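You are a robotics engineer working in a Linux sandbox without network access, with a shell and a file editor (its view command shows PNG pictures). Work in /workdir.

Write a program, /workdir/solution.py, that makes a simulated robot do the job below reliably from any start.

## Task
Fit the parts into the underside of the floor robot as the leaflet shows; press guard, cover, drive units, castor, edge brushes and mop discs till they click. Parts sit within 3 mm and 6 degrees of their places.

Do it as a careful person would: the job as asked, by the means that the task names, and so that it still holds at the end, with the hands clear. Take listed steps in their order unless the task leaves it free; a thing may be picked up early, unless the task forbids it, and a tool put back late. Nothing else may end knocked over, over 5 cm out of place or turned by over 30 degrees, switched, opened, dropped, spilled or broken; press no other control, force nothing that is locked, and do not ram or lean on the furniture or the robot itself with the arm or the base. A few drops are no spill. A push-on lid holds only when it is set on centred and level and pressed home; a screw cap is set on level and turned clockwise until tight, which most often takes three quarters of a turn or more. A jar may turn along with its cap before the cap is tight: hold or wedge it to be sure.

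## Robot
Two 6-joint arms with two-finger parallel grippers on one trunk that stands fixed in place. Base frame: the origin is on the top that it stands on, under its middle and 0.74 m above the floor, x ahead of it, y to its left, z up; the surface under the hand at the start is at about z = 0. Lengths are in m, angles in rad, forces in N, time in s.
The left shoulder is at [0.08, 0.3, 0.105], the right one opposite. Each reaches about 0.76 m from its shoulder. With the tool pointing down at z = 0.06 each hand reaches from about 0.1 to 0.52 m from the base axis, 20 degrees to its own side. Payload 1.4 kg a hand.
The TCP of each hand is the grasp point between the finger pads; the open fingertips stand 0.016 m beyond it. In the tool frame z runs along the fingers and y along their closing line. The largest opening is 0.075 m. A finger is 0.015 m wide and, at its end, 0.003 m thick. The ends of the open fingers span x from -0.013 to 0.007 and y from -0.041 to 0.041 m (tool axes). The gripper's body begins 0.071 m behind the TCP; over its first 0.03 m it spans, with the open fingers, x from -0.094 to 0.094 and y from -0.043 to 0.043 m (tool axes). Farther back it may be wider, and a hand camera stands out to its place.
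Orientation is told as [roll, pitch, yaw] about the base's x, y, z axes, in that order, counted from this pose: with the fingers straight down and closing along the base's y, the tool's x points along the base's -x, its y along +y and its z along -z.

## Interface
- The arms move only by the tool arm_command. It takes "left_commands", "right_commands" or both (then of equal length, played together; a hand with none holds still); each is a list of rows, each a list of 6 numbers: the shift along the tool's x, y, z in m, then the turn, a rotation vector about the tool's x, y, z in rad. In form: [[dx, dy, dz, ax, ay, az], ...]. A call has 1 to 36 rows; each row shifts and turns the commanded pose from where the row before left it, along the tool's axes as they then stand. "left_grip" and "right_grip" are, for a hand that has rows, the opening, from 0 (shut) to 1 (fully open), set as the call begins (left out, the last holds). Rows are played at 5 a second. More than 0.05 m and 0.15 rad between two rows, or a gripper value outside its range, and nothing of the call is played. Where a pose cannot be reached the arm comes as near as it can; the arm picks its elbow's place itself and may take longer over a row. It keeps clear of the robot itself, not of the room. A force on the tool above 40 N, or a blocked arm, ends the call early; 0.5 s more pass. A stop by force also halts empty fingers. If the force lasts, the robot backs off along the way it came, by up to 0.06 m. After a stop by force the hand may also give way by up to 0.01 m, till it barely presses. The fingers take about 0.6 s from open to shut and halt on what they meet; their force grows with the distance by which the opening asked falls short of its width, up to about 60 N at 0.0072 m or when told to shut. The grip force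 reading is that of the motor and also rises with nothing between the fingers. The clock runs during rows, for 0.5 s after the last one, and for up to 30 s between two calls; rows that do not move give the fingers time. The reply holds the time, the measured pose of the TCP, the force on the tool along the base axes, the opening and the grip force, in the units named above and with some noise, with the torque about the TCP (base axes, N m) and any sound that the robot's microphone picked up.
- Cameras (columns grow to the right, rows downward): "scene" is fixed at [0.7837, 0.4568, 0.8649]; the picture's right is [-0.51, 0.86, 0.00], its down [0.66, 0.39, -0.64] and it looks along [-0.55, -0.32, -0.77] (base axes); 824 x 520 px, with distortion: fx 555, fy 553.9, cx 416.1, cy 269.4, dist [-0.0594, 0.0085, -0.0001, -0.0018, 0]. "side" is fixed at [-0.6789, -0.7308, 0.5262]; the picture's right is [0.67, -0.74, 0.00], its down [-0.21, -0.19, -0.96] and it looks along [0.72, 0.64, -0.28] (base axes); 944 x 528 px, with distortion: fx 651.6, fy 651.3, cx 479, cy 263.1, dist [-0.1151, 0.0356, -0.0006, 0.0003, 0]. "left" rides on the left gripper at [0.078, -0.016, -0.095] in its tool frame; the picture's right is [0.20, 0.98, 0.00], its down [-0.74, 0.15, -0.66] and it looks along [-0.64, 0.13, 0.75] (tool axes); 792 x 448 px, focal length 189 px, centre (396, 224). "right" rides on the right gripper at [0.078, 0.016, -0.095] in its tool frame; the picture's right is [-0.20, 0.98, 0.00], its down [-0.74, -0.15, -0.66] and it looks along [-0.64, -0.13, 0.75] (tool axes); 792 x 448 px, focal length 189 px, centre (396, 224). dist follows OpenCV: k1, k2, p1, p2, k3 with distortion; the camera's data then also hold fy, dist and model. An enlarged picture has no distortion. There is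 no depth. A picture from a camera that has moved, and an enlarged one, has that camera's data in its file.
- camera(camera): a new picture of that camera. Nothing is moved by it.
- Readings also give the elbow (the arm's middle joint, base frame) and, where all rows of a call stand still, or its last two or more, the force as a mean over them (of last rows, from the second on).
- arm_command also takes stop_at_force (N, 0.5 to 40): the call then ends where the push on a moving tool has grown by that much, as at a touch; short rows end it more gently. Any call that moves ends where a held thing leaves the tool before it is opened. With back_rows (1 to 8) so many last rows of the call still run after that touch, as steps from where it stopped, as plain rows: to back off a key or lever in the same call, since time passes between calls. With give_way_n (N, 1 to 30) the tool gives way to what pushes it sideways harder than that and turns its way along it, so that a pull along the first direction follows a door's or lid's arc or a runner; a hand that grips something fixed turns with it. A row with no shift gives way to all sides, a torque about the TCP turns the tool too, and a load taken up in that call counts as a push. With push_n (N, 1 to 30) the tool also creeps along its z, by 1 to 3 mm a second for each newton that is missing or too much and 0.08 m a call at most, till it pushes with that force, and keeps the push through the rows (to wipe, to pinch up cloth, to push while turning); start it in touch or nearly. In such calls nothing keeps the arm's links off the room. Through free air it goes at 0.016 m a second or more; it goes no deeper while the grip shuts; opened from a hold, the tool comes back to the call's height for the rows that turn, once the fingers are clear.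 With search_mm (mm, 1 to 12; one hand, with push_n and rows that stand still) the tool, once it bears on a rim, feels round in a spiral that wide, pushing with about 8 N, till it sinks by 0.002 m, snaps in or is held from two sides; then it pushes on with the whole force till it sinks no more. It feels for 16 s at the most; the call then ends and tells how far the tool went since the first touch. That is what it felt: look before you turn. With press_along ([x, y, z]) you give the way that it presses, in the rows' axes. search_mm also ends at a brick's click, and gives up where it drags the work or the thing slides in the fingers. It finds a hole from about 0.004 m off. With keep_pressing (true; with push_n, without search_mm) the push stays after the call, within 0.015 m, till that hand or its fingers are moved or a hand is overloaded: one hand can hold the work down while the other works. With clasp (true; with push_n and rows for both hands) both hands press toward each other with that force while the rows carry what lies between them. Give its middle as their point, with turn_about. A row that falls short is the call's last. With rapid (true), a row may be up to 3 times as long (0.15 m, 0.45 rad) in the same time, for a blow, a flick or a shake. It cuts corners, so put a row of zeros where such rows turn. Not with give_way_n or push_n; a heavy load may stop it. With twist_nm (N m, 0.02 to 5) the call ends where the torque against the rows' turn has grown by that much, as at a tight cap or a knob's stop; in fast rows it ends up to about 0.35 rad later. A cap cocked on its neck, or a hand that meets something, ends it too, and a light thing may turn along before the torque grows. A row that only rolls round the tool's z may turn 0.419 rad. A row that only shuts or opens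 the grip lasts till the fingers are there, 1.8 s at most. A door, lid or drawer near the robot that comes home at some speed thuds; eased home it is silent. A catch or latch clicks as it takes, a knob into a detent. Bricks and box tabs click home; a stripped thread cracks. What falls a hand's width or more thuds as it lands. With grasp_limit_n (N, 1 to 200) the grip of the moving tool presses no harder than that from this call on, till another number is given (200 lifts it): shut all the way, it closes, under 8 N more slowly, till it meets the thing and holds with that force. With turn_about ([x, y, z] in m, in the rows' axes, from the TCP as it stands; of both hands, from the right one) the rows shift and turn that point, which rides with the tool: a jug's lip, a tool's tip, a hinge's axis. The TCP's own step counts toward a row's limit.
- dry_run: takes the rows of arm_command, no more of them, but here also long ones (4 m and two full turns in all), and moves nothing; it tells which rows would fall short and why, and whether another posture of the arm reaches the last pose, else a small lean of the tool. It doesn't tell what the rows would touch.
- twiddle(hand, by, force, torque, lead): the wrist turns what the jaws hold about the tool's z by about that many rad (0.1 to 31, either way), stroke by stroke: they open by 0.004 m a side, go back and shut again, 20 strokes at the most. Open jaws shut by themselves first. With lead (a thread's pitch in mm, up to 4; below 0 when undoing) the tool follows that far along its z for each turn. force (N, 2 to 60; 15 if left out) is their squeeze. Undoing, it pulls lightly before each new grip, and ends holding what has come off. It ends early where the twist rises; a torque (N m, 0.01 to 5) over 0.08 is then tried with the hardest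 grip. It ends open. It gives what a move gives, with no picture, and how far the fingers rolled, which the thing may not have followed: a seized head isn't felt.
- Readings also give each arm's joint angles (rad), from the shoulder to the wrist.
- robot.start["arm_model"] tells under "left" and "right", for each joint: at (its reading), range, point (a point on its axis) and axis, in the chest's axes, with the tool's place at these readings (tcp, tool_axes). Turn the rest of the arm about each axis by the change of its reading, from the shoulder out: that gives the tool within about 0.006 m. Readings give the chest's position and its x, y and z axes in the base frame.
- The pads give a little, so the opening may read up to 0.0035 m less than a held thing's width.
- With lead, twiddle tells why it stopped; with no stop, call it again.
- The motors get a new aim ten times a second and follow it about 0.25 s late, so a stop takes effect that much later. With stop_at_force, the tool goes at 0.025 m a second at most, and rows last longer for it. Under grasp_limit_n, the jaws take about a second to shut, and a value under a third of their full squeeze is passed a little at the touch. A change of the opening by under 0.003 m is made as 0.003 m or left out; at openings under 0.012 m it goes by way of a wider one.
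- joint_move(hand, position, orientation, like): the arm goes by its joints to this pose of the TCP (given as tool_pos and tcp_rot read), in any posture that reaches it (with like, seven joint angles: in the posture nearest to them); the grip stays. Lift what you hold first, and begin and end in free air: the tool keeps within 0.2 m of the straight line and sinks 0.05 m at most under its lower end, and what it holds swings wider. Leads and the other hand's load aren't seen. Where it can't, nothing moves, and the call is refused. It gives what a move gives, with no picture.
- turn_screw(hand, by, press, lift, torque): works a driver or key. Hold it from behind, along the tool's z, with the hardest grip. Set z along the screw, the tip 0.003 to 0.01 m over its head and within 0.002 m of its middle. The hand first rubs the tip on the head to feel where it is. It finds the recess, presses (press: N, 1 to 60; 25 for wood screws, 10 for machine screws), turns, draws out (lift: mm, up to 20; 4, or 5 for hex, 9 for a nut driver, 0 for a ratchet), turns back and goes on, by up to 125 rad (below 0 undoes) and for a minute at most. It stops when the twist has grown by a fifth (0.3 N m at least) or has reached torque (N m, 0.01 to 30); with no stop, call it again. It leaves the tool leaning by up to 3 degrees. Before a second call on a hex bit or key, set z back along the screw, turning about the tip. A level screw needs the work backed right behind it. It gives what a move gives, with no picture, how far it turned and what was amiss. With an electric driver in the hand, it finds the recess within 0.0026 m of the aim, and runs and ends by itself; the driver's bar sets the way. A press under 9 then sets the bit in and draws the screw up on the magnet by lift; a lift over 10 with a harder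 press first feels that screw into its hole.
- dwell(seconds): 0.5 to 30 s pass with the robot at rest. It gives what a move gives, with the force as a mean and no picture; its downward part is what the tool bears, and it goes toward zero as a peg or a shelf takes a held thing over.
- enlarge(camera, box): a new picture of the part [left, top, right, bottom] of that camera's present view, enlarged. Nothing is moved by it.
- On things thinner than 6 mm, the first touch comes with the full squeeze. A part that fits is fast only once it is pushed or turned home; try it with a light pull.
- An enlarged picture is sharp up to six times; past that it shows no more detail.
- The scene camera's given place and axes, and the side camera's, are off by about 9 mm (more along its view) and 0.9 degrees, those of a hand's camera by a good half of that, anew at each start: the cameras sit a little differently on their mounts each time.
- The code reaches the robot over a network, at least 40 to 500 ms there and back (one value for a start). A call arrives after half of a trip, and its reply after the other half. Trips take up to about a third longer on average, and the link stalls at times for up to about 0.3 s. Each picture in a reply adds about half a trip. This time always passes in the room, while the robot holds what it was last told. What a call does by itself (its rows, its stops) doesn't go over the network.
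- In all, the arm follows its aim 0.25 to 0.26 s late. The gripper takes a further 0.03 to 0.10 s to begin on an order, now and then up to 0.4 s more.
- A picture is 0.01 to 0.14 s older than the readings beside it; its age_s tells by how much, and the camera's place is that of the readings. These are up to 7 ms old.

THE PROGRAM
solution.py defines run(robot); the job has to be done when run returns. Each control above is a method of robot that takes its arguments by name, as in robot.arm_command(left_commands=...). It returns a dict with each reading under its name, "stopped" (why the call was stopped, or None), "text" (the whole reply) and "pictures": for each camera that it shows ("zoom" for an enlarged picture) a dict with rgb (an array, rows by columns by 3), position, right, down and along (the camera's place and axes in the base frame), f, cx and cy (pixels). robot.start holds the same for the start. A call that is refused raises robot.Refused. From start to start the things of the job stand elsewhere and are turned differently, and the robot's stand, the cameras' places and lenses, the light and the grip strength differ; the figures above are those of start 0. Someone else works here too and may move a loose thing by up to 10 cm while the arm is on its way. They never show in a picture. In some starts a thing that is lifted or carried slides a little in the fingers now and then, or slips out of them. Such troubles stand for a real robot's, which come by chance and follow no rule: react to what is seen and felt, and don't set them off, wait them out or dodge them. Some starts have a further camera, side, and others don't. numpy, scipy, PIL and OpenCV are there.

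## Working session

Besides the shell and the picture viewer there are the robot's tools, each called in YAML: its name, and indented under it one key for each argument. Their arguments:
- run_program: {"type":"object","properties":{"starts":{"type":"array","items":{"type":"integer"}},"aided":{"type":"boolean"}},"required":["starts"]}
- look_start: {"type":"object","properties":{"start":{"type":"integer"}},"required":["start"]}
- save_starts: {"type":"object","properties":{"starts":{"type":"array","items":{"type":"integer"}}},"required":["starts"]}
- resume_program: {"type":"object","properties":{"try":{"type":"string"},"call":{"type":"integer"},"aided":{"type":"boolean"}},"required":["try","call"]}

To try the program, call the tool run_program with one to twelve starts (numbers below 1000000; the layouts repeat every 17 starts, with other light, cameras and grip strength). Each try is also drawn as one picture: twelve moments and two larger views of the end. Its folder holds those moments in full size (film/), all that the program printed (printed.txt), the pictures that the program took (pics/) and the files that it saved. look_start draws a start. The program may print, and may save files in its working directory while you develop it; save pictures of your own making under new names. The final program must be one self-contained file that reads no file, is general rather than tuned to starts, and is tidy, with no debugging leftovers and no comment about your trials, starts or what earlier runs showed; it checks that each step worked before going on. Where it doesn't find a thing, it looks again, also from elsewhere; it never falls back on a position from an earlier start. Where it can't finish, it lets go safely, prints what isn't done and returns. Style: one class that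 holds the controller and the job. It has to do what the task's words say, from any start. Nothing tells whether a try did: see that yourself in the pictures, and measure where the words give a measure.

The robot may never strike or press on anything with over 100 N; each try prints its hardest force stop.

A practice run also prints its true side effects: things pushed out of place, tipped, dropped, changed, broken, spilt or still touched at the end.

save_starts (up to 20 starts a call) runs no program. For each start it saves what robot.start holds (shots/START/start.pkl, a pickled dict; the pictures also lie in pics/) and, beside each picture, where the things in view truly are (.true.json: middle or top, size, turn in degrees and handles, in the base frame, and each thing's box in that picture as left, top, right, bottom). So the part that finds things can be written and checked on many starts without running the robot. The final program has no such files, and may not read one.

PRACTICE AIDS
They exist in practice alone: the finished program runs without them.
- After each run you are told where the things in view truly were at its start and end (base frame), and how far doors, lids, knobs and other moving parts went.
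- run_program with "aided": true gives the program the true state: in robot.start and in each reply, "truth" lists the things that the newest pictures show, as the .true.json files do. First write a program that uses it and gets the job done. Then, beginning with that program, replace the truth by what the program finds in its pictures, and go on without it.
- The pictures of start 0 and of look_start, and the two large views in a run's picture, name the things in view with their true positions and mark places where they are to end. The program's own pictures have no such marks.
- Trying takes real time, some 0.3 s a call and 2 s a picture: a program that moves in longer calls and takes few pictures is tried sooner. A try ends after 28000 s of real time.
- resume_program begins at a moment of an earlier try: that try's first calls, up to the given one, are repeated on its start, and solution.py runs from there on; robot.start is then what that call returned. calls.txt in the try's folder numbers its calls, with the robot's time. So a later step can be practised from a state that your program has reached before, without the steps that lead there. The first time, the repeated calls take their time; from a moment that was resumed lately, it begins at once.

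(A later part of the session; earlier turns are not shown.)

```bash
cd /workdir && cat dev/src/g_control.py dev/src/h_look.py
```

```text
# ---------------------------------------------------------------- the controller and the job

FRICTION = np.array([5.0, 13.0, 17.0, 11.0, 13.0, 12.0]) * 1e-3
STIFFNESS = np.array([80.0, 80.0, 80.0, 10.0, 10.0, 10.0])
SQUEEZE = 45.0
HOVER = 45 * MM
FINGERTIPS = np.array([(-6, 0, 16), (6, 0, 16)]) * MM
PRESSES = (8, 12, 16, 20, 24, 28, 32, 36)
SEEN, SURE = 0.3, 0.56


class Assembler:
    """Drives both arms and fits the parts. A step that fails raises RuntimeError."""

    def __init__(self, robot):
        self.robot = robot
        self.kinds = part_kinds()
        self.deck_model = deck_shape()
        self.deck = self.board = self.leaflet = None
        self.stand = np.eye(4)
        self.parts = [Record(kind=kind, pose=None, last=None, seat=None, clicked=False, presses=0)
                      for kind in self.kinds for _ in kind.seats]
        self.clicked = False
        self.random = np.random.default_rng(1)
        self.arms = [self.make_arm(name, side) for name, side in (("left", 1.0), ("right", -1.0))]

    # -------------------------------------------------------- moving

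    def make_arm(self, name, side):
        start = self.robot.start
        arm = Record(name=name, side=side, errors=np.zeros(len(ERROR_SIGMAS)), covariance=np.diag(ERROR_SIGMAS ** 2),
                     sightings=[], balance=None, part=None, held=None, width=0.0, origin=None, adrift=True)
        self.read(arm, start)
        arm.aim = arm.q
        arm.given_mount = inverse(links(side, arm.q)[-1]) @ camera_pose(start["pictures"][name])
        arm.rest = np.array([-0.85, -0.55, 1.75, 1.2, np.pi / 2, 0.0])
        q = self.random.uniform([-1.7, -0.9, 0.6, -0.2, 0.7, -1.9], [1.7, 1.2, 2.5, 1.45, 2.45, 1.9], (12000, 6))
        tools = links(side, q)[-1]
        arm.postures = q[(tools[:, 2, 2] < -0.55) & (tools[:, 2, 3] > 0.1) & (tools[:, 2, 3] < 0.3)]
        return arm

    def read(self, arm, reply):
        turn = Rotation.from_euler("xyz", reply[arm.name + "_tcp_rot"]).as_matrix()
        arm.q = joint_angles(arm.side, pose(turn @ TOOL_DOWN, reply[arm.name + "_tool_pos"]))[0]
        arm.opening = reply[arm.name + "_opening"]
        arm.push = reply[arm.name + "_wrist_force"][2]
        self.listen(reply)

    def listen(self, reply):
        heard = reply["text"].lower().partition("heard:")[2]
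        self.clicked |= "snap" in heard or "click" in heard

    def play(self, arm, aims, opening=None, **options):
        """Commands the joints through the aims, one a row. False if the arm was stopped."""
        aims = np.clip(np.atleast_2d(aims), *JOINT_LIMITS)
        if opening is not None:
            options[arm.name + "_grip"] = float(np.clip(opening / FULL_OPENING, 0, 1))
        while True:
            steps = np.diff(np.vstack([arm.aim, aims]), axis=0)
            rows = rows_through(links(arm.side, arm.aim)[-1], links(arm.side, aims)[-1])
            long = np.flatnonzero((norm(rows[:, :3]) > 0.048) | (norm(rows[:, 3:]) > 0.145))
            if not len(long):
                break
            aims = np.insert(aims, long, aims[long] - steps[long] / 2, axis=0)
        for first in range(0, len(rows), 36):
            reply = self.robot.arm_command(**{arm.name + "_commands": rows[first:first + 36].tolist()}, **options)
            self.read(arm, reply)
            arm.aim = aims[:first + 36][-1]
            if reply["stopped"] or "push_n" in options:
                arm.aim, arm.adrift = arm.q, True
                return not reply["stopped"]
        return True

    def anchor(self, arm):
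        """Makes the commanded pose known again after a call that changed it by itself."""
        tool = links(arm.side, arm.q)[-1]
        angles = Rotation.from_matrix(tool[:3, :3] @ TOOL_DOWN).as_euler("xyz")
        try:
            reply = self.robot.joint_move(hand=arm.name, position=tool[:3, 3].tolist(), orientation=angles.tolist(),
                                          like=np.insert(arm.q, 2, 0.0).tolist())
        except self.robot.Refused:
            return
        arm.aim, arm.adrift = arm.q, bool(reply["stopped"])
        self.read(arm, reply)

    def set_grip(self, arm, opening, **options):
        self.play(arm, np.tile(arm.aim, (4, 1)), opening, **options)

    def glide(self, arm, tool, step=6 * MM, lead=1.0):
        """Moves in a straight line, each joint's aim leading it by its friction."""
        start = true_tool(arm, arm.q)
        way = gap(start, tool)
        count = int(max(norm(way[:3]) / step, norm(way[3:]) / (8 * step))) + 2
        shares = np.sin(np.arange(count + 1) / count * np.pi / 2) ** 2
        path = solve(arm, nudge(start, np.outer(shares, way)))[0]
        rates = np.diff(path, axis=0) / np.diff(shares)[:, None]
        aims = path[1:] + lead * FRICTION * np.sign(rates) * (np.abs(rates) > 0.002)
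        return self.play(arm, np.vstack([aims, aims[-1]]))

    def settle(self, arm, tool, tolerance=0.9 * MM, tries=5, pivot=np.zeros(3)):
        """Works off what is left of a move with those joints that are worth breaking loose."""
        subsets = np.array(list(product((0.0, 1.0), repeat=6)))
        weights = np.r_[1, 1, 0.7, 0.08, 0.08, 0.08]
        for attempt in range(tries + 1):
            now = true_tool(arm, arm.q)
            miss = gap(now, tool, pivot) * weights
            if norm(miss) < tolerance or attempt == tries:
                break
            effect = gap(now, true_tool(arm, arm.q + 1e-6 * np.eye(6)), pivot).T * weights[:, None] / 1e-6
            moves = (np.linalg.pinv(effect * subsets[:, None]) @ miss) * subsets
            scatter = np.maximum(0.0015, 0.005 - np.abs(moves)) * subsets * norm(effect.T)
            move = moves[np.argmin(norm(miss - moves @ effect.T) ** 2 + norm(scatter) ** 2)]
            if not move.any():
                break
            way, lead = np.sign(move), arm.aim - arm.q
            aim = arm.q + np.where(way != 0, move + way * np.clip(lead * way, FRICTION, 2 * FRICTION + 0.01), 0.6 * lead)
            self.play(arm, [(arm.aim + aim) / 2, aim, aim])
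        return norm(miss)

    def reach(self, arm, tool, **options):
        self.glide(arm, tool)
        return self.settle(arm, tool, **options)

    def lift(self, arm, height=HOVER):
        tool = true_tool(arm, arm.q)
        self.glide(arm, shift(*height * upward(tool)) @ tool, lead=1.4)

    def levers(self, arm, point):
        """How a point of the tool rises with each joint."""
        return gap(true_tool(arm, arm.q), true_tool(arm, arm.q + 1e-6 * np.eye(6)), point)[:, 2] / 1e-6

    def dip(self, arm, depth, point):
        """Sinks a little by the shoulder alone, which hardly moves the tool sideways."""
        turns = np.linspace(0, -depth / self.levers(arm, point)[1], 5) + FRICTION[1]
        self.play(arm, (arm.q + arm.aim) / 2 * (np.arange(6) != 1) + np.outer(arm.q[1] + turns, np.arange(6) == 1))

    def bear_down(self, arm, point, forces, until):
        """Presses straight down with a point of the tool, by growing forces, until a condition holds."""
        base, levers = arm.q, self.levers(arm, point)
        for force in forces:
            if until():
                break
            aim = base - levers * force / STIFFNESS - FRICTION * np.tanh(levers / 0.03)
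            if not self.play(arm, [(arm.aim + aim) / 2, aim, aim]) or arm.push > 36:
                break
        self.play(arm, np.linspace(arm.aim, arm.q, 4)[1:])
        return until()

    # -------------------------------------------------------- keeping clear

    def obstacles(self, arm=None, without=None):
        bulks = placed(STAND_BULKS, self.stand)
        if self.deck is not None:
            bulks += placed(DECK_BULKS, self.deck)
        if self.board is None:
            bulks.append(bulk(1000, 3000, 0, 400, x=1020))
        else:
            bulks += placed([bulk(780, 320, 0, 12)], self.board)
            bulks += placed([bulk(424, 292, -130, 0, y=145)], self.leaflet @ LEANING)
        for part in self.parts:
            if part is not without and part.pose is not None:
                bulks += placed(part.kind.bulks, part.pose)
        if arm and any(part.pose is None for part in self.parts):
            bulks.append(bulk(3000, 3000, 0, 90 if self.deck is None else 65))
        for other in self.arms if arm else ():
            if other is not arm:
                centres, radii = arm_balls(other, other.q, other.opening)
                large = radii > 12 * MM
                bulks += [placed([drum(r + 10, -r - 10, r + 10)], shift(*c))[0] for c, r in zip(centres[large], radii[large] / MM)]
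        return bulks

    def room(self, arm, q, bulks):
        """The least gap between the arm, with what it holds, and anything else."""
        load = () if arm.part is None else np.pad(carry(arm.held, arm.part.kind.corners), ((0, 0), (0, 1)))
        return clearances(*arm_balls(arm, q, arm.opening, load), bulks).min(-1)

    def route(self, arm, goal):
        """Joint angles to pass through on a free way to goal."""
        bulks = self.obstacles(arm, arm.part)
        ends = np.array([arm.q, goal])
        tools = true_tool(arm, ends)
        allowed = self.room(arm, ends, bulks) - 3 * MM
        lifts = [np.clip(solve(arm, raised(tools, height))[0], *(JOINT_LIMITS + [[0.05], [-0.05]]))
                 for height in (0.03, 0.07, 0.12)]
        high = arm.postures[links(arm.side, arm.postures)[-1][:, 2, 3] > 0.2]
        detours = high[np.argsort(norm(high - ends[0]) + norm(high - ends[1]))[:40:5]]
        nodes = np.vstack([ends, *lifts, detours])
        paths = [[0, *up, *over, *down, 1] for up in ([], [2], [4], [6]) for down in ([], [3], [5], [7])
                 for over in [[]] + [[k] for k in range(8, len(nodes))]]
        paths.sort(key=lambda path: norm(np.diff(nodes[path], axis=0) * [2, 2, 2, 1, 1, 0.5]).sum() + 0.1 * len(path))
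        margins = {}

        def margin(a, b):
            if (a, b) not in margins:
                q = np.linspace(nodes[a], nodes[b], 4 + int(norm(nodes[b] - nodes[a]) / 0.05))
                away = norm(true_tool(arm, q)[:, None, :3, 3] - tools[:, :3, 3])
                needed = np.minimum((allowed + 0.25 * away).min(1), 24 * MM)
                margins[a, b] = (self.room(arm, q, bulks) - needed).min()
            return margins[a, b]

        for shortfall in (0, 6 * MM, 12 * MM):
            for path in paths:
                if all(margin(a, b) >= -shortfall for a, b in zip(path, path[1:])):
                    return nodes[path[1:]]
        raise RuntimeError(f"the {arm.name} arm has no free way")

    def travel(self, arm, goal, opening=None):
        """Goes by a free way to these joint angles."""
        for node in self.route(arm, goal):
            steps = gap(*(links(arm.side, np.linspace(arm.q, node, 9)[part])[-1] for part in (slice(8), slice(1, 9))))
            count = int(8 * max(norm(steps[:, :3]).max() / 0.028, norm(steps[:, 3:]).max() / 0.085)) + 2
            shares = np.sin(np.arange(1, count + 1) / count * np.pi / 2) ** 2
            lead = 0.8 * FRICTION * np.tanh((node - arm.q) / 0.01)
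            if not self.play(arm, np.vstack([arm.q + np.outer(shares, node - arm.q) + lead, node + lead])):
                raise RuntimeError(f"the {arm.name} arm was stopped on its way")
            if arm.adrift and self.room(arm, arm.q, self.obstacles(arm, arm.part)) > 20 * MM:
                self.anchor(arm)
        if opening is not None and abs(opening - arm.opening) > 2 * MM:
            self.set_grip(arm, opening)

    def take_over(self, arm):
        """Sends the other arm out of the way."""
        for other in self.arms:
            if other is not arm and norm(other.q - other.rest) > 0.15:
                self.travel(other, other.rest)

    # -------------------------------------------------------- looking

    def look(self, arm, points):
        """The hand camera's enlarged view of the points."""
        given, place = self.robot.start["pictures"][arm.name], true_camera(arm, arm.q)
        local = carry(inverse(place), points)
        spots = local[:, :2] / np.maximum(local[:, 2:], 0.02) * given["f"] + [given["cx"], given["cy"]]
        size = np.array(given["rgb"].shape[1::-1], float)
        low, high = np.clip(spots.min(0), 0, size), np.clip(spots.max(0), 0, size)
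        extent = size * np.clip(((high - low) / size).max(), 0.18, 1.0)
        corner = np.clip((low + high - extent) / 2, 0, size - extent)
        reply = self.robot.enlarge(camera=arm.name, box=np.r_[corner, corner + extent].round().astype(int).tolist())
        self.listen(reply)
        picture = reply["pictures"]["zoom"]
        if arm.balance is None:
            arm.balance = board_tint([picture, given])
        if arm.balance is None:
            raise RuntimeError(f"the {arm.name} camera does not show the board")
        return make_view(picture, place, [(hand_shape(arm.opening).hulls, true_tool(arm, arm.q))], arm.balance)

    def covered(self, view, without=None):
        """The same view with the known parts, but for one, as things that block the sight."""
        parts = [(p.kind.model.hulls, p.pose) for p in self.parts if p is not without and p.pose is not None]
        return altered(view, blockers=view.blockers + parts)

    def viewpoints(self, arm, points, best_distance, unlike):
        """The best free posture, if any, unlike those given, from which the camera sees the points."""
        q = arm.postures
        tools = true_tool(arm, q)
        cameras = tools @ mount(arm)
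        local = carry(inverse(cameras), points)
        slopes = local[..., :2] / np.maximum(local[..., 2:], 0.01)
        seen = (np.abs(slopes[..., 0]) < 1.5) & (np.abs(slopes[..., 1]) < 1.1)
        in_tool = carry(inverse(tools), points)
        seen &= ~hidden(in_tool.reshape(-1, 3), mount(arm)[:3, 3], hand_shape(arm.opening).hulls).reshape(seen.shape)
        sight = cameras[:, :3, 3] - points.mean(0)
        cost = (4 * (1 - seen.mean(1)) + 2 * np.abs(np.log(norm(sight) / best_distance))
                + 2.5 * (1 - unit(sight)[:, 2]) + 0.3 * norm(slopes.mean(1)))
        cost += 2 * sum(np.exp(-(norm((q - other) * [2, 2, 2, 1.5, 1.5, 0.7]) / 1.2) ** 2) for other in unlike)
        order = np.argsort(cost)[:400]
        order = order[seen[order].mean(1) >= 0.6]
        return q[order[self.room(arm, q[order], self.obstacles(arm)) > 28 * MM][:1]] if len(order) else []

    # -------------------------------------------------------- the floor robot and the arms' errors

    def view_from_elsewhere(self, arm, points, distance, unlike):
        """A view of the points from a posture unlike those given, to which it is added."""
        self.take_over(arm)
        for q in self.viewpoints(arm, points, distance, unlike):
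            unlike.append(q)
            self.travel(arm, q, FULL_OPENING)
            return self.look(arm, (points[:, None] + circle(0.045, sides=8)).reshape(-1, 3))
        raise RuntimeError(f"the {arm.name} camera cannot get a view there")

    def search_deck(self, arm, view, spots):
        """The best fit of the floor robot to a view: first of its round outline, then at every yaw."""
        disc, fits = disc_shape(), [Record(quality=0.0)]
        discs = [anneal(disc, start, self.deck_doubt(arm, start[:3, 3]) + np.diag([5 * MM] * 2 + [0] * 4) ** 2, [view], 5)
                 for start, _ in prospects(disc, np.eye(4)[None], spots, [view], 10 * MM, 6)]
        for best in sorted(discs, key=lambda found: -found.score)[:2]:
            turned = best.pose @ spin(np.radians(np.arange(0, 360, 4)))
            scores = rate_edges(self.deck_model, best.pose, turned, [view], 3 * MM)
            peaks = np.flatnonzero((scores >= np.roll(scores, 1)) & (scores >= np.roll(scores, -1)))
            fits += [locate(self.deck_model, turned[k], np.diag([8 * MM] * 3 + [0.03, 0.03, 0.05]) ** 2, [view])
                     for k in peaks[np.argsort(-scores[peaks])[:3]]]
        return max(fits, key=lambda found: found.quality)

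    def deck_doubt(self, arm, middle):
        """The covariance of where the floor robot seems to be, for what is unknown of the arm's errors."""
        jacobian = camera_jacobian(arm, arm.q, middle)
        return 2 * jacobian @ arm.covariance @ jacobian.T + np.diag([1.5 * MM] * 3 + [0.006] * 3) ** 2

    def find_floor_robot(self):
        area = np.array(list(product(np.arange(0.15, 0.56, 0.01), np.arange(-0.42, 0.43, 0.01), [DECK_HEIGHT])))
        tried = {arm.name: [] for arm in self.arms}
        for arm in 4 * self.arms[::1 if self.deck is None or self.deck[1, 3] > 0 else -1]:
            spots = area[area[:, 1] * arm.side > -0.1]
            with suppress(RuntimeError):
                view = self.view_from_elsewhere(arm, spots[::47], 0.35, tried[arm.name])
                found = self.search_deck(arm, view, spots)
                self.trace("robot", view, self.deck_model, found, getattr(found, "pose", None))
                if found.quality > 0.45 and found.count > 120:
                    return self.move_deck(found.pose)
        raise RuntimeError("the floor robot was not found")

    def move_deck(self, place):
        """Takes note of where the floor robot is, with all that lies in it."""
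        place = level(place, DECK_HEIGHT)
        for part in self.parts:
            if part.pose is not None and norm(part.pose[:2, 3] - self.deck[:2, 3]) < 0.135 and part.pose[2, 3] > 0.04:
                part.pose = place @ inverse(self.deck) @ part.pose
        self.deck = place

    def find_board(self):
        """Finds the board under the floor robot and the leaflet behind it."""
        model, tried, views = board_shape(), [], []
        for _ in range(3):
            for arm in self.arms[::-1]:
                points = self.deck[:3, 3] + list(product((-0.16, 0, 0.18), arm.side * np.array([0.1, 0.25, 0.4]), [-0.06]))
                with suppress(RuntimeError):
                    views.append(self.view_from_elsewhere(arm, points, 0.38, tried))
                    views[-1].blockers.append((self.deck_model.hulls, self.deck))
            turned = shift(*self.deck[:2, 3]) @ spin(np.radians(np.arange(-180, 0, 3)))
            start = turned[np.argmax([rate_colours(model, place, place[None], views) for place in turned])]
            board = locate(model, start, np.diag([0.03, 0.03, 0.001, 0.003, 0.003, 0.05]) ** 2, views)
            behind = level(board.pose, 0) @ shift(y=0.174)
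            doubt = np.linalg.inv(framed(behind[:3, :3], [0.02, 0.008, 0.002, 0.01, 0.005, 0.025]))
            leaflet = locate(leaflet_shape(), behind, doubt, views)
            for view in views: self.trace("board", view, model, board, start); self.trace("leaflet", view, leaflet_shape(), leaflet, behind)
            if board.support > 0.3 and leaflet.support > 0.25:
                break
        self.board, self.leaflet = level(board.pose, 0), level(leaflet.pose, 0)

    def sight_deck(self, arm):
        """Looks at the floor robot and, if it is made out, learns the arm's errors from that."""
        covariance = self.deck_doubt(arm, carry(self.deck, self.deck_model.centre))
        margin = 2 * np.sqrt(np.trace(covariance[:3, :3]))
        view = self.look(arm, carry(self.deck, circle(0.145 + margin)))
        found = locate(self.deck_model, self.deck, covariance, [view])
        if found.quality < 0.5 and margin > 0.02:
            found = self.search_deck(arm, view, self.deck[:3, 3] + np.mgrid[-8:9, -8:9, 0:1].reshape(3, -1).T * 0.01)
        if found.quality < 0.45 or found.count < 120:
            return False
        camera = self.deck @ inverse(found.pose) @ view.pose
        lever = np.eye(6)
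        lever[:3, 3:] = cross(camera[:3, 3] - carry(self.deck, self.deck_model.centre), np.eye(3))
        lever[:3, 3:] = -lever[:3, 3:].T
        scatter = lever @ np.linalg.inv(found.information) @ lever.T * 4 + np.diag([0.6 * MM] * 3 + [0.0025] * 3) ** 2
        arm.sightings.append(Record(q=arm.q, camera=camera, weight=np.linalg.cholesky(np.linalg.inv(scatter)).T))
        calibrate(arm)
        return True

    def learn_arm(self, arm, wanted=9):
        self.take_over(arm)
        points = carry(self.deck, np.vstack([circle(0.12, sides=12), circle(0.06, sides=6)]))
        tried = []
        while len(arm.sightings) < wanted and len(tried) < 2 * wanted:
            for q in self.viewpoints(arm, points, 0.25, tried):
                self.travel(arm, q, FULL_OPENING)
                self.sight_deck(arm)
            tried.append(arm.q)
        if len(arm.sightings) < 4:
            raise RuntimeError(f"the {arm.name} camera does not make out the floor robot")

    def prepare(self):
        for arm in self.arms:
            self.anchor(arm)
            self.play(arm, arm.q + np.outer(np.linspace(0.25, 1, 4), [0, -0.25, 0.1, -0.1, 0, 0]))
            self.travel(arm, arm.rest)
        self.find_floor_robot()
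        for arm in sorted(self.arms, key=lambda arm: -norm(arm.q - arm.rest)):
            self.learn_arm(arm)
        left, right = (arm.errors[6:8] for arm in self.arms)
        self.stand = shift(0.06) @ shift(*(left + right) / 2) @ spin((right[0] - left[0]) / 0.6) @ shift(-0.06)
        self.find_board()
```

```bash
cd /workdir && cat dev/src/i_search.py dev/src/j_plan.py
```

```text
    # -------------------------------------------------------- searching

    def ground(self, spots):
        """The height of the table, the board or the floor robot under each spot."""
        on_board = (np.abs(carry(inverse(self.board), spots)[:, :2]) < BOARD_HALF).all(1)
        on_deck = norm((spots - self.deck[:3, 3])[:, :2]) < 0.137
        return np.where(on_deck, DECK_HEIGHT, on_board * BOARD_HEIGHT)

    def patch_spots(self, middle, with_deck):
        """The spots of a square patch where a missing part may lie."""
        spots = middle + np.mgrid[-15:16, -15:16, 0:1].reshape(3, -1).T * 8 * MM
        spots[:, 2] = self.ground(spots)
        taken = [body for body in self.obstacles() if body.half[2] > 10 * MM]
        free = clearances(spots + [0, 0, 15 * MM], 0.0, taken) > 4 * MM
        return spots[free & (with_deck | (spots[:, 2] < DECK_HEIGHT))]

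    def patch_views(self, spots, tried):
        """Two views of the spots, if possible by the hand on their side."""
        views = []
        for arm in self.arms[::1 if spots[:, 1].mean() > 0 else -1]:
            for _ in range(2 - len(views)):
                with suppress(RuntimeError):
                    view = self.view_from_elsewhere(arm, spots[::len(spots) // 40 + 1] + [0, 0, 0.02], 0.27, tried)
                    views.append(self.covered(view))
                    views[-1].blockers.append((self.deck_model.hulls, self.deck))
        return views

    def recognise(self, spots, views, missing, finds):
        """Adds to finds the fits of the missing parts to the likeliest places among the spots."""
        starts = []
        for kind in self.kinds:
            for side in kind.sides if any(part.kind is kind for part in missing) else ():
                count = 36 if abs(side[2, 2]) < 0.5 else 1 if kind.round else 18
                stances = resting(kind, side, np.arange(count) * np.pi / 18)
                starts += [Record(kind=kind, pose=start, score=score) for start, score in
                           prospects(kind.sketch, stances, spots, views, 4 * MM, 2 + len(kind.seats)) if score > 0.08]
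        for start in sorted(starts, key=lambda start: -start.score):
            kind, sure = start.kind, [find for _, find in self.allot(missing, finds) if find.quality > SURE]
            wanted = sum(part.kind is kind for part in missing) - sum(find.kind is kind for find in sure)
            if not wanted or any(overlap(start, find) for find in sure):
                continue
            uneven = np.ptp(self.ground(carry(start.pose, kind.corners * 1.2))) > 0 or start.pose[2, 3] > DECK_HEIGHT - MM
            tilt, height = (0.16, 6 * MM) if uneven else (0.03, 2 * MM)
            covariance = np.diag([5 * MM, 5 * MM, height, tilt, tilt, 0.12]) ** 2
            guess = anneal(kind.sketch, start.pose, covariance, views)
            if guess.score > 0.4:
                place = refine(kind.model, guess.pose, views, np.linalg.inv(covariance), (6, 4, 3), start.pose).pose
                each = [locate(kind.model, place, np.diag([1.5 * MM] * 3 + [0.025] * 3) ** 2, [view], False) for view in views]
                finds.append(Record(kind=kind, pose=place, quality=np.mean([found.quality for found in each]), score=guess.score))

    def allot(self, missing, finds):
        """Pairs of a missing part and the best find of its kind that nothing else lies on."""
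        pairs, taken = [], [part for part in self.parts if part.pose is not None and part.seat is None]
        for find in sorted(finds, key=lambda find: -find.quality):
            vacant = [part for part in missing if part.kind is find.kind and all(part is not other for other, _ in pairs)]
            if vacant and find.quality > SEEN and not any(overlap(find, other) for other in taken):
                pairs.append((vacant[0], find))
                taken.append(find)
        return pairs

    def confirm(self, find, tried):
        """Settles a doubtful find by a closer look."""
        find.quality = 0.0
        for arm in self.arms[::1 if find.pose[1, 3] > 0 else -1]:
            with suppress(RuntimeError):
                view = self.covered(self.view_from_elsewhere(arm, carry(find.pose, find.kind.corners), 0.2, tried))
                view.blockers.append((self.deck_model.hulls, self.deck))
                found = locate(find.kind.model, find.pose, np.diag([3 * MM] * 3 + [0.05] * 3) ** 2, [view])
                self.trace("confirm", view, find.kind.model, found, find.pose)
                if found.quality > 0.38 and found.edge > 0.65:
                    find.pose, find.quality = found.pose, max(found.quality, SURE + 0.01)
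                return

    def search(self):
        """Looks over the table, patch by patch and twice if need be, until no part is missing."""
        missing = [part for part in self.parts if part.pose is None]
        lasts = [part.last[:3, 3] * [1, 1, 0] for part in missing if part.last is not None]
        middles = sorted(lasts + self.patches(), key=lambda middle: min([norm(middle - last) for last in lasts], default=0))
        tried, finds = [], []
        for number, middle in enumerate(lasts + 2 * middles):
            spots = self.patch_spots(middle, bool(lasts))
            views = self.patch_views(spots, tried) if len(spots) > 30 else []
            if views:
                self.recognise(spots, views, missing, finds)
            self.trace("patch", number, middle.round(2), len(views), [(f.kind.name[:9], round(float(f.quality), 2)) for _, f in self.allot(missing, finds)])
            while True:
                pairs = self.allot(missing, finds)
                doubtful = [find for _, find in pairs if find.quality <= SURE]
                if not doubtful or (len(pairs) < len(missing) and number < len(middles)):
                    break
                self.confirm(doubtful[-1], tried)
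            if len(pairs) == len(missing):
                break
        for part, find in pairs:
            part.pose, part.last = find.pose, None
            self.trace("found", part.kind.name, (part.pose[:3, 3] * 1e3).round(), round(np.degrees(tilt_of(part.pose))), round(find.quality, 2))
        for part in missing:
            if part.pose is None:
                raise RuntimeError(f"a {part.kind.name} was not found")

    def patches(self):
        """The middles of the patches around the board, the likeliest first."""
        middles = np.array(list(product(np.arange(-0.6, 0.61, 0.24), np.arange(-0.44, 0.45, 0.22), [0])))
        middles = middles[np.argsort(norm((np.abs(middles) - [0.28, 0, 0]) * [1, 0.9, 1]) + 0.1 * middles[:, 1])]
        middles = carry(self.board, middles)
        return [m for m in middles if min(norm(m[:2] - [0.06, y]) for y in (0.3, -0.3)) < 0.66 and m[0] > -0.15]

    # -------------------------------------------------------- planning

    def stands(self, part):
        """Free level places where the part can be set down to be taken anew."""
        kind = part.kind
        stances = resting(kind, np.eye(4), np.arange(0, 2 * np.pi / kind.turns - 0.01, np.pi / 9))
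        if kind.lying is not None and tilt_of(part.pose) > 0.8:
            stances = np.concatenate([stances, resting(kind, kind.lying, np.arange(12) * np.pi / 6)])
        spots = np.array(list(product(np.arange(0.12, 0.49, 0.03), np.arange(-0.48, 0.49, 0.04), [0])))
        places = (pose(position=spots)[:, None] @ stances).reshape(-1, 4, 4)
        beyond = (np.abs(carry(inverse(self.board), carry(places, kind.corners))[..., :2]) - BOARD_HALF).max(-1)
        on_board = beyond.max(1) < -8 * MM
        places[on_board, 2, 3] += BOARD_HEIGHT
        places = places[on_board | (beyond.min(1) > 15 * MM) & (np.abs(places[:, 1, 3]) < 0.38)]
        things = [body for body in self.obstacles(without=part) if body.half[0] < 0.3]
        corners = carry(places, np.vstack([kind.corners, (kind.corners + kind.model.centre) / 2]))
        corners[..., 2] = 20 * MM
        return places[clearances(corners, 0.0, things).min(1) >= 20 * MM]

    def hold_costs(self, arm, tools, spare):
        """How awkward these tool poses are; infinite where they leave the joints less than spare."""
        costs = np.full(tools.shape[:-2], np.inf)
        likely = (tools[..., 2, 2] < -0.5) & (norm(carry(tools, WRIST) - [0.06, 0.3 * arm.side, 0.105]) < 0.61)
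        if likely.any():
            slack = np.minimum(*(solve(arm, raised(tools[likely], height))[1] for height in (0, HOVER)))
            slack -= np.broadcast_to(spare, costs.shape)[likely]
            lean = np.arccos(-np.clip(tools[likely][:, 2, 2], -1, 1))
            costs[likely] = np.where(slack > 0, 1.2 * lean ** 2 + 0.4 * np.exp(-np.abs(slack) / 0.06), np.inf)
        return costs

    def hand_room(self, arm, tools, opening, bulks):
        """How much room is to spare around the hand at one or many tool poses and on its way up."""
        q = solve(arm, pose(position=np.multiply.outer([0, 0.4, 1], HOVER * upward(tools))) @ tools)[0]
        centres, radii = arm_balls(arm, q, opening)
        needed = np.where(np.arange(len(radii)) < 2 * len(FINGER_BALLS), 1.0 * MM, 6 * MM)
        return (clearances(centres, radii, bulks) - needed).min((0, -1))

    def last_resorts(self, part):
        """The best few rough grips that an arm can take on the part as it lies."""
        rough, out = rough_grips(part.kind, part.pose[2, :3]), []
        tools = part.pose @ rough.poses
        for arm in self.arms:
            costs = self.hold_costs(arm, tools, 0.04) + rough.costs
            for width in np.unique(rough.widths[np.isfinite(costs)]):
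                best = np.flatnonzero(np.isfinite(costs) & (rough.widths == width))
                best = best[np.argsort(costs[best])[:2500]]
                room = np.minimum(self.hand_room(arm, tools[best], width, self.obstacles(without=part)),
                                  self.hand_room(arm, tools[best], min(width + 24 * MM, FULL_OPENING), self.obstacles()))
                extra = np.where(room > -2 * MM, 0.25 * np.maximum(0.0, 4.0 - room / MM), np.inf)
                out += [grip_of(rough.poses[best[k]], width, 12 * MM, rough.costs[best[k]] + extra[k], snug=rough.snug[best[k]])
                        for k in np.argsort(costs[best] + extra)[:3] if np.isfinite(extra[k])]
        return out

    def first_carry(self, part, seats, stands, grips, holder):
        """The first of the fewest, easiest carries that bring the part to one of the seats, if any."""
        kind, bulks = part.kind, self.obstacles(without=part)
        places = np.array([part.pose, *(raised(self.deck @ seat, kind.release) for seat in seats), *stands])
        seat_rows = np.arange(1, 1 + len(seats))
        tools = places[:, None, None] @ spins(kind)[:, None] @ np.array([grip.pose for grip in grips])
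        spare = np.where(np.arange(len(places)) > len(seats), 0.08, 0.03)[:, None, None]
        costs = np.array([self.hold_costs(arm, tools, spare) for arm in self.arms]) + [grip.cost for grip in grips]
        costs[:, seat_rows] = np.where([grip.seats for grip in grips], 1.5 * costs[:, seat_rows], np.inf)
        checked = set()
        if holder is not None:
            taken = (int(holder is self.arms[1]), 0, 0, len(grips) - 1)
            costs[:, 0], costs[taken], checked = np.inf, 0.0, {taken}
        for _ in range(400):
            total, holds = cheapest_carries(costs, seat_rows)
            if not holds:
                break
            if checked.issuperset(holds):
                take, put = holds[:2]
                return Record(part=part, arm=self.arms[take[0]], grip=grips[take[3]], total=total,
                              start=part.pose @ spins(kind)[take[2]], way=spins(kind)[put[2]], stand=places[put[1]],
                              seat=seats[put[1] - 1] if put[1] in seat_rows else None)
            for hold in set(holds) - checked:
                checked.add(hold)
                grip = grips[hold[3]]
                wide = min(grip.width + 6 * MM, FULL_OPENING) if hold[1] in seat_rows else grip.opening - 4 * MM
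                room = min(self.hand_room(self.arms[hold[0]], tools[hold[1:]], width, bulks) for width in (grip.width, wide))
                costs[hold] += np.inf if room < -2 * MM else 0.3 * max(0.0, 1.0 - room / MM)
        return None

    def plan(self, part, seats, holder=None, held=()):
        """The next carry of a part: straight to a seat, else by way of a stand, else in a rough grip."""
        grips = part.kind.grips + list(held)
        move = self.first_carry(part, seats, (), grips, holder)
        if move is None or move.total > 2.2:
            stands = self.stands(part)
            move = self.first_carry(part, seats, stands, grips, holder)
            if move is None and holder is None:
                grips += self.last_resorts(part)
                move = self.first_carry(part, seats, stands, grips, holder)
        if move is None:
            raise RuntimeError(f"no arm can bring the {part.kind.name} to its place")
        return move

    def best_move(self, parts, seats):
        moves = []
        for part in parts:
            with suppress(RuntimeError):
                moves.append(self.plan(part, seats))
        if not moves:
            raise RuntimeError(f"no arm can bring the {parts[0].kind.name} to its place")
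        return min(moves, key=lambda move: move.total)

    def plan_press(self, part, seat):
        """The arm, its tool pose on the deck and the point of the tool that press on a part's top."""
        kind, options = part.kind, []
        turns = (seat @ spins(kind)[:, None] @ np.array([g.pose for g in kind.grips if g.seats])).reshape(-1, 4, 4)
        tips = np.outer(np.tanh(-turns[:, 2, 0] / 0.1), [5 * MM, 0, 0]) + [0, 0, 16 * MM]
        tools = pose(turns[:, :3, :3], carry(seat, [0, 0, kind.height])) @ pose(position=-tips)
        for arm in self.arms:
            slack = np.minimum(*(solve(arm, raised(self.deck @ tools, height))[1] for height in (0, HOVER)))
            costs = np.arccos(np.clip(-tools[:, 2, 2], -1, 1)) + np.exp(-slack / 0.08) + 0.2 * (norm(arm.q - arm.rest) < 0.15)
            options += [(cost, arm, tool, tip) for cost, tool, tip, spare in zip(costs, tools, tips, slack) if spare > 0.02]
        bulks = self.obstacles(without=part)
        for _, arm, tool, tip in sorted(options, key=lambda option: option[0]):
            if self.hand_room(arm, self.deck @ tool, kind.span, bulks) > -2 * MM:
                return arm, tool, tip
        raise RuntimeError(f"no arm can press on the {kind.name}")
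```

```bash
cd /workdir && cat dev/src/k_job.py
```

```text
    # -------------------------------------------------------- parts in view

    def sight_part(self, arm, part, guesses, axes=np.eye(3)):
        """Looks at a part and fits its model, from one guess (a pose and its sigmas) after another."""
        kind, fits = part.kind, []
        for start, sigmas in guesses:
            margin = 2.5 * max(sigmas[:3]) + 6 * MM
            corners = kind.corners + margin * np.sign(kind.corners - kind.model.centre)
            view = self.covered(self.look(arm, carry(start, corners)), part)
            view.blockers.append((self.deck_model.hulls, self.deck))
            keep = np.eye(6)
            keep[3:, 3:] -= 0.99 * kind.round * np.outer(start[:3, 2], start[:3, 2])
            fits.append(locate(kind.model, start, keep @ np.linalg.inv(framed(axes, sigmas)) @ keep.T, [view]))
            self.trace("part", view, kind.model, fits[-1], start)
            if fits[-1].edge > 0.7 and fits[-1].quality > SEEN:
                break
        fits = [found for found in fits if found.edge > 0.56 and found.quality > SEEN]
        return max(fits, key=lambda found: found.edge * found.quality).pose if fits else None

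    def sight_loose(self, arm, part, doubt):
        sigmas = [[4 * MM * k, 4 * MM * k, 2 * MM * k ** 0.5, 0.025 * k, 0.025 * k, 0.08 * k] for k in (doubt, 2.5 * doubt)]
        place = self.sight_part(arm, part, [(part.pose, each) for each in sigmas])
        if place is None:
            self.lose(part, "is not where it was")
        part.pose = place

    def sight_held(self, arm, or_else=()):
        """Measures how the held part sits in the fingers."""
        part, tool = arm.part, true_tool(arm, arm.q)
        part.pose = tool @ arm.held
        guesses = [(part.pose, [2 * MM, 0.6 * MM, 2.5 * MM, 0.02, 0.06, 0.02]),
                   *((tool @ held, [3 * MM, 1.5 * MM, 3 * MM, 0.12, 0.1, 0.12]) for held in or_else),
                   (part.pose, [6 * MM, MM, 6 * MM, 0.06, 0.25, 0.06])]
        place = self.sight_part(arm, part, guesses, tool[:3, :3]) if self.holds(arm) else None
        if place is None:
            raise RuntimeError(f"the {part.kind.name} is not held as it should be")
        part.pose, arm.held = place, inverse(tool) @ place

    def deck_here(self, arm):
        """The floor robot's pose as this arm's camera sees it from where it is."""
        view = self.covered(self.look(arm, carry(self.deck, circle(0.14))))
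        found = locate(self.deck_model, self.deck, np.diag([3 * MM] * 3 + [0.015] * 3) ** 2, [view])
        self.trace("deck", view, self.deck_model, found, self.deck)
        if found.edge < 0.6:
            raise RuntimeError("the floor robot is not where it was")
        return found.pose

    def lose(self, part, why):
        part.last, part.pose = part.pose, None
        raise RuntimeError(f"the {part.kind.name} {why}")

    # -------------------------------------------------------- carrying

    def pick(self, move):
        """Takes the part up, unless a close look shows that it lies otherwise than was planned for."""
        part, arm, grip = move.part, move.arm, move.grip
        part.pose = move.start
        rise = upward(part.pose @ grip.pose)
        above = (carry(part.pose, part.kind.corners) @ rise).max() - (carry(part.pose @ grip.pose, FINGERTIPS) @ rise).min()
        self.take_over(arm)
        self.travel(arm, solve(arm, shift(*max(HOVER, above + 15 * MM) * rise) @ part.pose @ grip.pose)[0], grip.opening)
        self.sight_loose(arm, part, 1.0)
        if norm(gap(move.start, part.pose, part.kind.model.centre) * [1, 1, 1, 0.05, 0.05, 0.05]) > 12 * MM:
            return False
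        close, leeway = shift(*(min(above, 22 * MM) + 4 * MM) * rise), (grip.opening - grip.width) / 2
        for _ in range(4):
            self.reach(arm, close @ part.pose @ grip.pose, tolerance=min(1.5 * MM, leeway / 3))
            self.sight_loose(arm, part, 0.4)
            if abs((inverse(true_tool(arm, arm.q)) @ close @ part.pose @ grip.pose)[1, 3]) < leeway / 3:
                break
        self.glide(arm, part.pose @ grip.pose)
        if gap(part.pose @ grip.pose, true_tool(arm, arm.q))[:3] @ rise > 7 * MM:
            self.lift(arm, 25 * MM)
            raise RuntimeError(f"the fingers do not get around the {part.kind.name}")
        self.settle(arm, part.pose @ grip.pose, tolerance=1.5 * MM, tries=3)
        self.set_grip(arm, 0.0, grasp_limit_n=SQUEEZE)
        off = inverse(part.pose @ grip.pose) @ true_tool(arm, arm.q)
        off = pose(rot(rotvec(off[:3, :3]) * Y_AXIS), off[:3, 3] * [1, 0, 1])
        arm.part, arm.width, arm.held = part, grip.width, inverse(grip.snug @ off)
        arm.origin, part.clicked, part.presses = part.pose, False, 0
        if self.holds(arm):
            self.glide(arm, raised(true_tool(arm, arm.q), HOVER), lead=1.4)
        self.sight_held(arm, [inverse(grip.pose @ off)])
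        return True

    def let_go(self, arm):
        arm.part.pose = true_tool(arm, arm.q) @ arm.held
        self.set_grip(arm, arm.opening + 9 * MM)
        arm.part = None
        self.lift(arm)

    def holds(self, arm):
        return arm.opening > arm.width - 5 * MM

    def set_down(self, arm, place):
        part = arm.part
        self.travel(arm, solve(arm, raised(place, 25 * MM) @ inverse(arm.held))[0])
        with suppress(RuntimeError):
            self.sight_held(arm)
        if not self.holds(arm):
            raise RuntimeError(f"the {part.kind.name} has slipped out of the fingers")
        self.reach(arm, raised(place, 3 * MM) @ inverse(arm.held), tolerance=2 * MM, tries=3)
        foot = carry(true_tool(arm, arm.q) @ arm.held, part.kind.corners)[:, 2].min()
        self.dip(arm, foot - carry(place, part.kind.corners)[:, 2].min() + 3 * MM, carry(arm.held, part.kind.model.centre))
        self.let_go(arm)
        part.pose = place

    # -------------------------------------------------------- fitting

    def align(self, arm, seat, height, tolerance=0.9 * MM):
        """Brings the held part to a height over its seat and returns the seat as seen from there."""
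        kind = arm.part.kind
        weights = [1, 1, 0.4, 0.02, 0.02, 0 if kind.round else kind.model.radius]
        for attempt in range(4):
            self.sight_held(arm)
            seen = self.deck_here(arm) @ seat
            miss = gap(arm.part.pose, raised(seen, height))
            self.trace("miss", miss)
            if attempt == 3 or norm(miss * weights) < tolerance * (1 + 0.4 * attempt):
                return seen
            self.reach(arm, raised(seen, height) @ inverse(arm.held), tolerance=tolerance, pivot=arm.held[:3, 3], tries=4)

    def insert(self, arm, seat):
        """Lowers the held part into its seat as far as the fingers allow, and lets go."""
        part, kind = arm.part, arm.part.kind
        self.travel(arm, solve(arm, raised(self.deck @ seat, kind.mouth + 22 * MM) @ inverse(arm.held))[0])
        for _ in range(6):
            seen = self.align(arm, seat, kind.mouth + 3 * MM)
            release = max(0.0, 2.5 * MM - carry(seat @ inverse(arm.held), FINGERTIPS)[:, 2].min())
            foot = arm.held[:3, 3]

            def height():
                return carry(true_tool(arm, arm.q), foot)[2] - seen[2, 3]

            def entered():
                return self.clicked or height() < max(kind.mouth - 4.5 * MM, release + 2 * MM)

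            self.clicked = False
            self.dip(arm, height() - kind.mouth + 5.5 * MM, foot)
            self.trace("dipped", gap(raised(seen, kind.mouth), true_tool(arm, arm.q) @ arm.held))
            if entered() or self.bear_down(arm, foot, (3, 6, 9), entered):
                self.glide(arm, raised(seen, release - MM) @ inverse(arm.held), 3 * MM)
                self.trace("down", gap(raised(seen, release), true_tool(arm, arm.q) @ arm.held))
                if kind.clicks and release < 2 * MM:
                    self.bear_down(arm, foot, PRESSES[:-2], lambda: self.clicked)
                part.clicked = self.clicked
                return self.let_go(arm)
            self.glide(arm, raised(seen, kind.mouth + 8 * MM) @ inverse(arm.held))
        raise RuntimeError(f"the {kind.name} does not go in")

    def press_home(self, part, seat):
        """Presses on the top of a part that lies in its seat with the fingertips."""
        kind = part.kind
        part.presses += 1
        arm, tool, tip = self.plan_press(part, seat)
        self.take_over(arm)
        self.travel(arm, solve(arm, raised(self.deck @ tool, 30 * MM))[0], kind.span)
        top = self.deck_here(arm) @ tool
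        proud = max(0.0, carry(inverse(self.deck @ seat) @ part.pose, kind.model.corners)[:, 2].max() - kind.height)
        self.reach(arm, raised(top, proud + 4 * MM), tolerance=1.2 * MM, pivot=tip)
        self.clicked = False
        self.dip(arm, proud + 6 * MM, tip)
        self.bear_down(arm, tip, PRESSES if kind.clicks else PRESSES[:2], lambda: self.clicked)
        part.clicked |= self.clicked
        self.lift(arm, 35 * MM)
        self.set_grip(arm, FULL_OPENING)
        return arm

    def check_seat(self, arm, part, seat):
        """Measures how a part lies in its seat and marks it as fitted if it is home."""
        kind = part.kind
        deck = self.deck_here(arm)
        place = self.sight_part(arm, part, [
            (raised(deck @ seat, height), [1.5 * MM, 1.5 * MM, 2 * MM + height / 3] + [0.02 + 4 * height] * 2 + [0.02])
            for height in (0.0, kind.mouth)])
        if place is None and not part.clicked:
            self.lose(part, "is not in its place")
        part.pose = self.deck @ (seat if place is None else inverse(deck) @ place)
        miss = gap(self.deck @ seat, part.pose, kind.model.centre)
        self.trace("seated", miss)
        if part.clicked or (norm(miss[:3]) < 2.3 * MM and norm(miss[3:5]) < 0.07 and (not kind.clicks or part.presses > 1)):
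            part.seat, part.pose = seat, self.deck @ seat

    def advance(self, kind):
        """Takes the next step toward fitting a part of this kind."""
        loose = [part for part in self.parts if part.kind is kind and part.seat is None]
        taken = [part.seat[:3, 3] for part in self.parts if part.kind is kind and part.seat is not None]
        seats = [seat for seat in kind.seats if all(norm(seat[:3, 3] - spot) > MM for spot in taken)]
        for part, seat in product(loose, seats):
            relative = inverse(self.deck @ seat) @ part.pose
            way = spins(kind)[np.argmin(tilt_of(relative) + norm(gap(spins(kind), relative)[:, 3:]))]
            miss = gap(way, relative)
            if norm(miss[:2]) < 3 * MM and miss[2] < kind.mouth - 2 * MM and norm(miss[3:]) < 0.2 and part.presses < 2:
                return self.check_seat(self.press_home(part, seat @ way), part, seat @ way)
        move = self.best_move(loose, seats)
        self.trace("move", move)
        if not self.pick(move):
            return
        grip = grip_of(inverse(move.arm.held), move.grip.width)
        slid = norm(gap(move.grip.pose, grip.pose, PINCH * Z_AXIS) * [1, 1, 1, 0.05, 0.05, 0.05])
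        if slid > 6 * MM:
            grip.seats = move.grip.seats and slid < 15 * MM
            move = self.plan(move.part, seats, move.arm, [grip])
            self.trace("move", move)
        if move.seat is None:
            return self.set_down(move.arm, move.stand @ move.way)
        self.insert(move.arm, move.seat @ move.way)
        self.check_seat(move.arm, move.part, move.seat @ move.way)

    # -------------------------------------------------------- the job

    def free_hand(self, arm):
        """Puts back what the hand still holds and lifts the hand clear."""
        part = arm.part
        if part is not None:
            self.set_grip(arm, 0.0)
            part.pose = true_tool(arm, arm.q) @ arm.held
            if arm.opening > 8 * MM and norm(gap(part.pose, arm.origin)[:3]) > 8 * MM:
                arm.width = arm.opening
                if self.room(arm, arm.q, self.obstacles(arm, part)) < 8 * MM:
                    self.lift(arm, 30 * MM)
                self.set_down(arm, arm.origin)
            else:
                self.let_go(arm)
            part.last, part.pose = part.pose, None
        elif self.room(arm, arm.q, self.obstacles(arm)) < 10 * MM:
            self.lift(arm)

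    def recover(self):
        """Frees the hands and makes sure of where the floor robot is."""
        for arm in self.arms:
            self.free_hand(arm)
        arm = min(self.arms, key=lambda arm: abs(self.deck[1, 3] - 0.3 * arm.side) + 0.2 * (norm(arm.q - arm.rest) < 0.15))
        try:
            self.view_from_elsewhere(arm, carry(self.deck, circle(0.11, sides=12)), 0.25, [])
            self.deck_here(arm)
        except RuntimeError:
            self.find_floor_robot()

    def fit_all(self, kind):
        troubled = False
        for _ in range(8 + 8 * len(kind.seats)):
            if all(part.seat is not None for part in self.parts if part.kind is kind):
                return
            try:
                if troubled:
                    self.recover()
                troubled = False
                if any(part.pose is None for part in self.parts):
                    self.trace("checkpoint")
                    self.search()
                    self.trace("checkpoint")
                self.advance(kind)
            except RuntimeError as trouble:
                print(f"Trying again: {trouble}.")
                self.trace("TROUBLE", trouble)
                troubled = True
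            self.trace("checkpoint")
        raise RuntimeError(f"the {kind.name} could not be fitted")

    def withdraw(self):
        for arm in sorted(self.arms, key=lambda arm: -norm(arm.q - arm.rest)):
            for _ in range(2):
                with suppress(RuntimeError, self.robot.Refused):
                    self.free_hand(arm)
                    self.travel(arm, arm.rest)
                    break

    def run(self):
        try:
            self.prepare()
            for kind in self.kinds:
                self.fit_all(kind)
        except (RuntimeError, self.robot.Refused) as trouble:
            print(f"Stopping: {trouble}.")
        self.withdraw()
        undone = [part.kind.name for part in self.parts if part.seat is None]
        print("Not fitted: " + ", ".join(undone) + "." if undone else "All parts are fitted.")

    def trace(self, *args):
        pass
```

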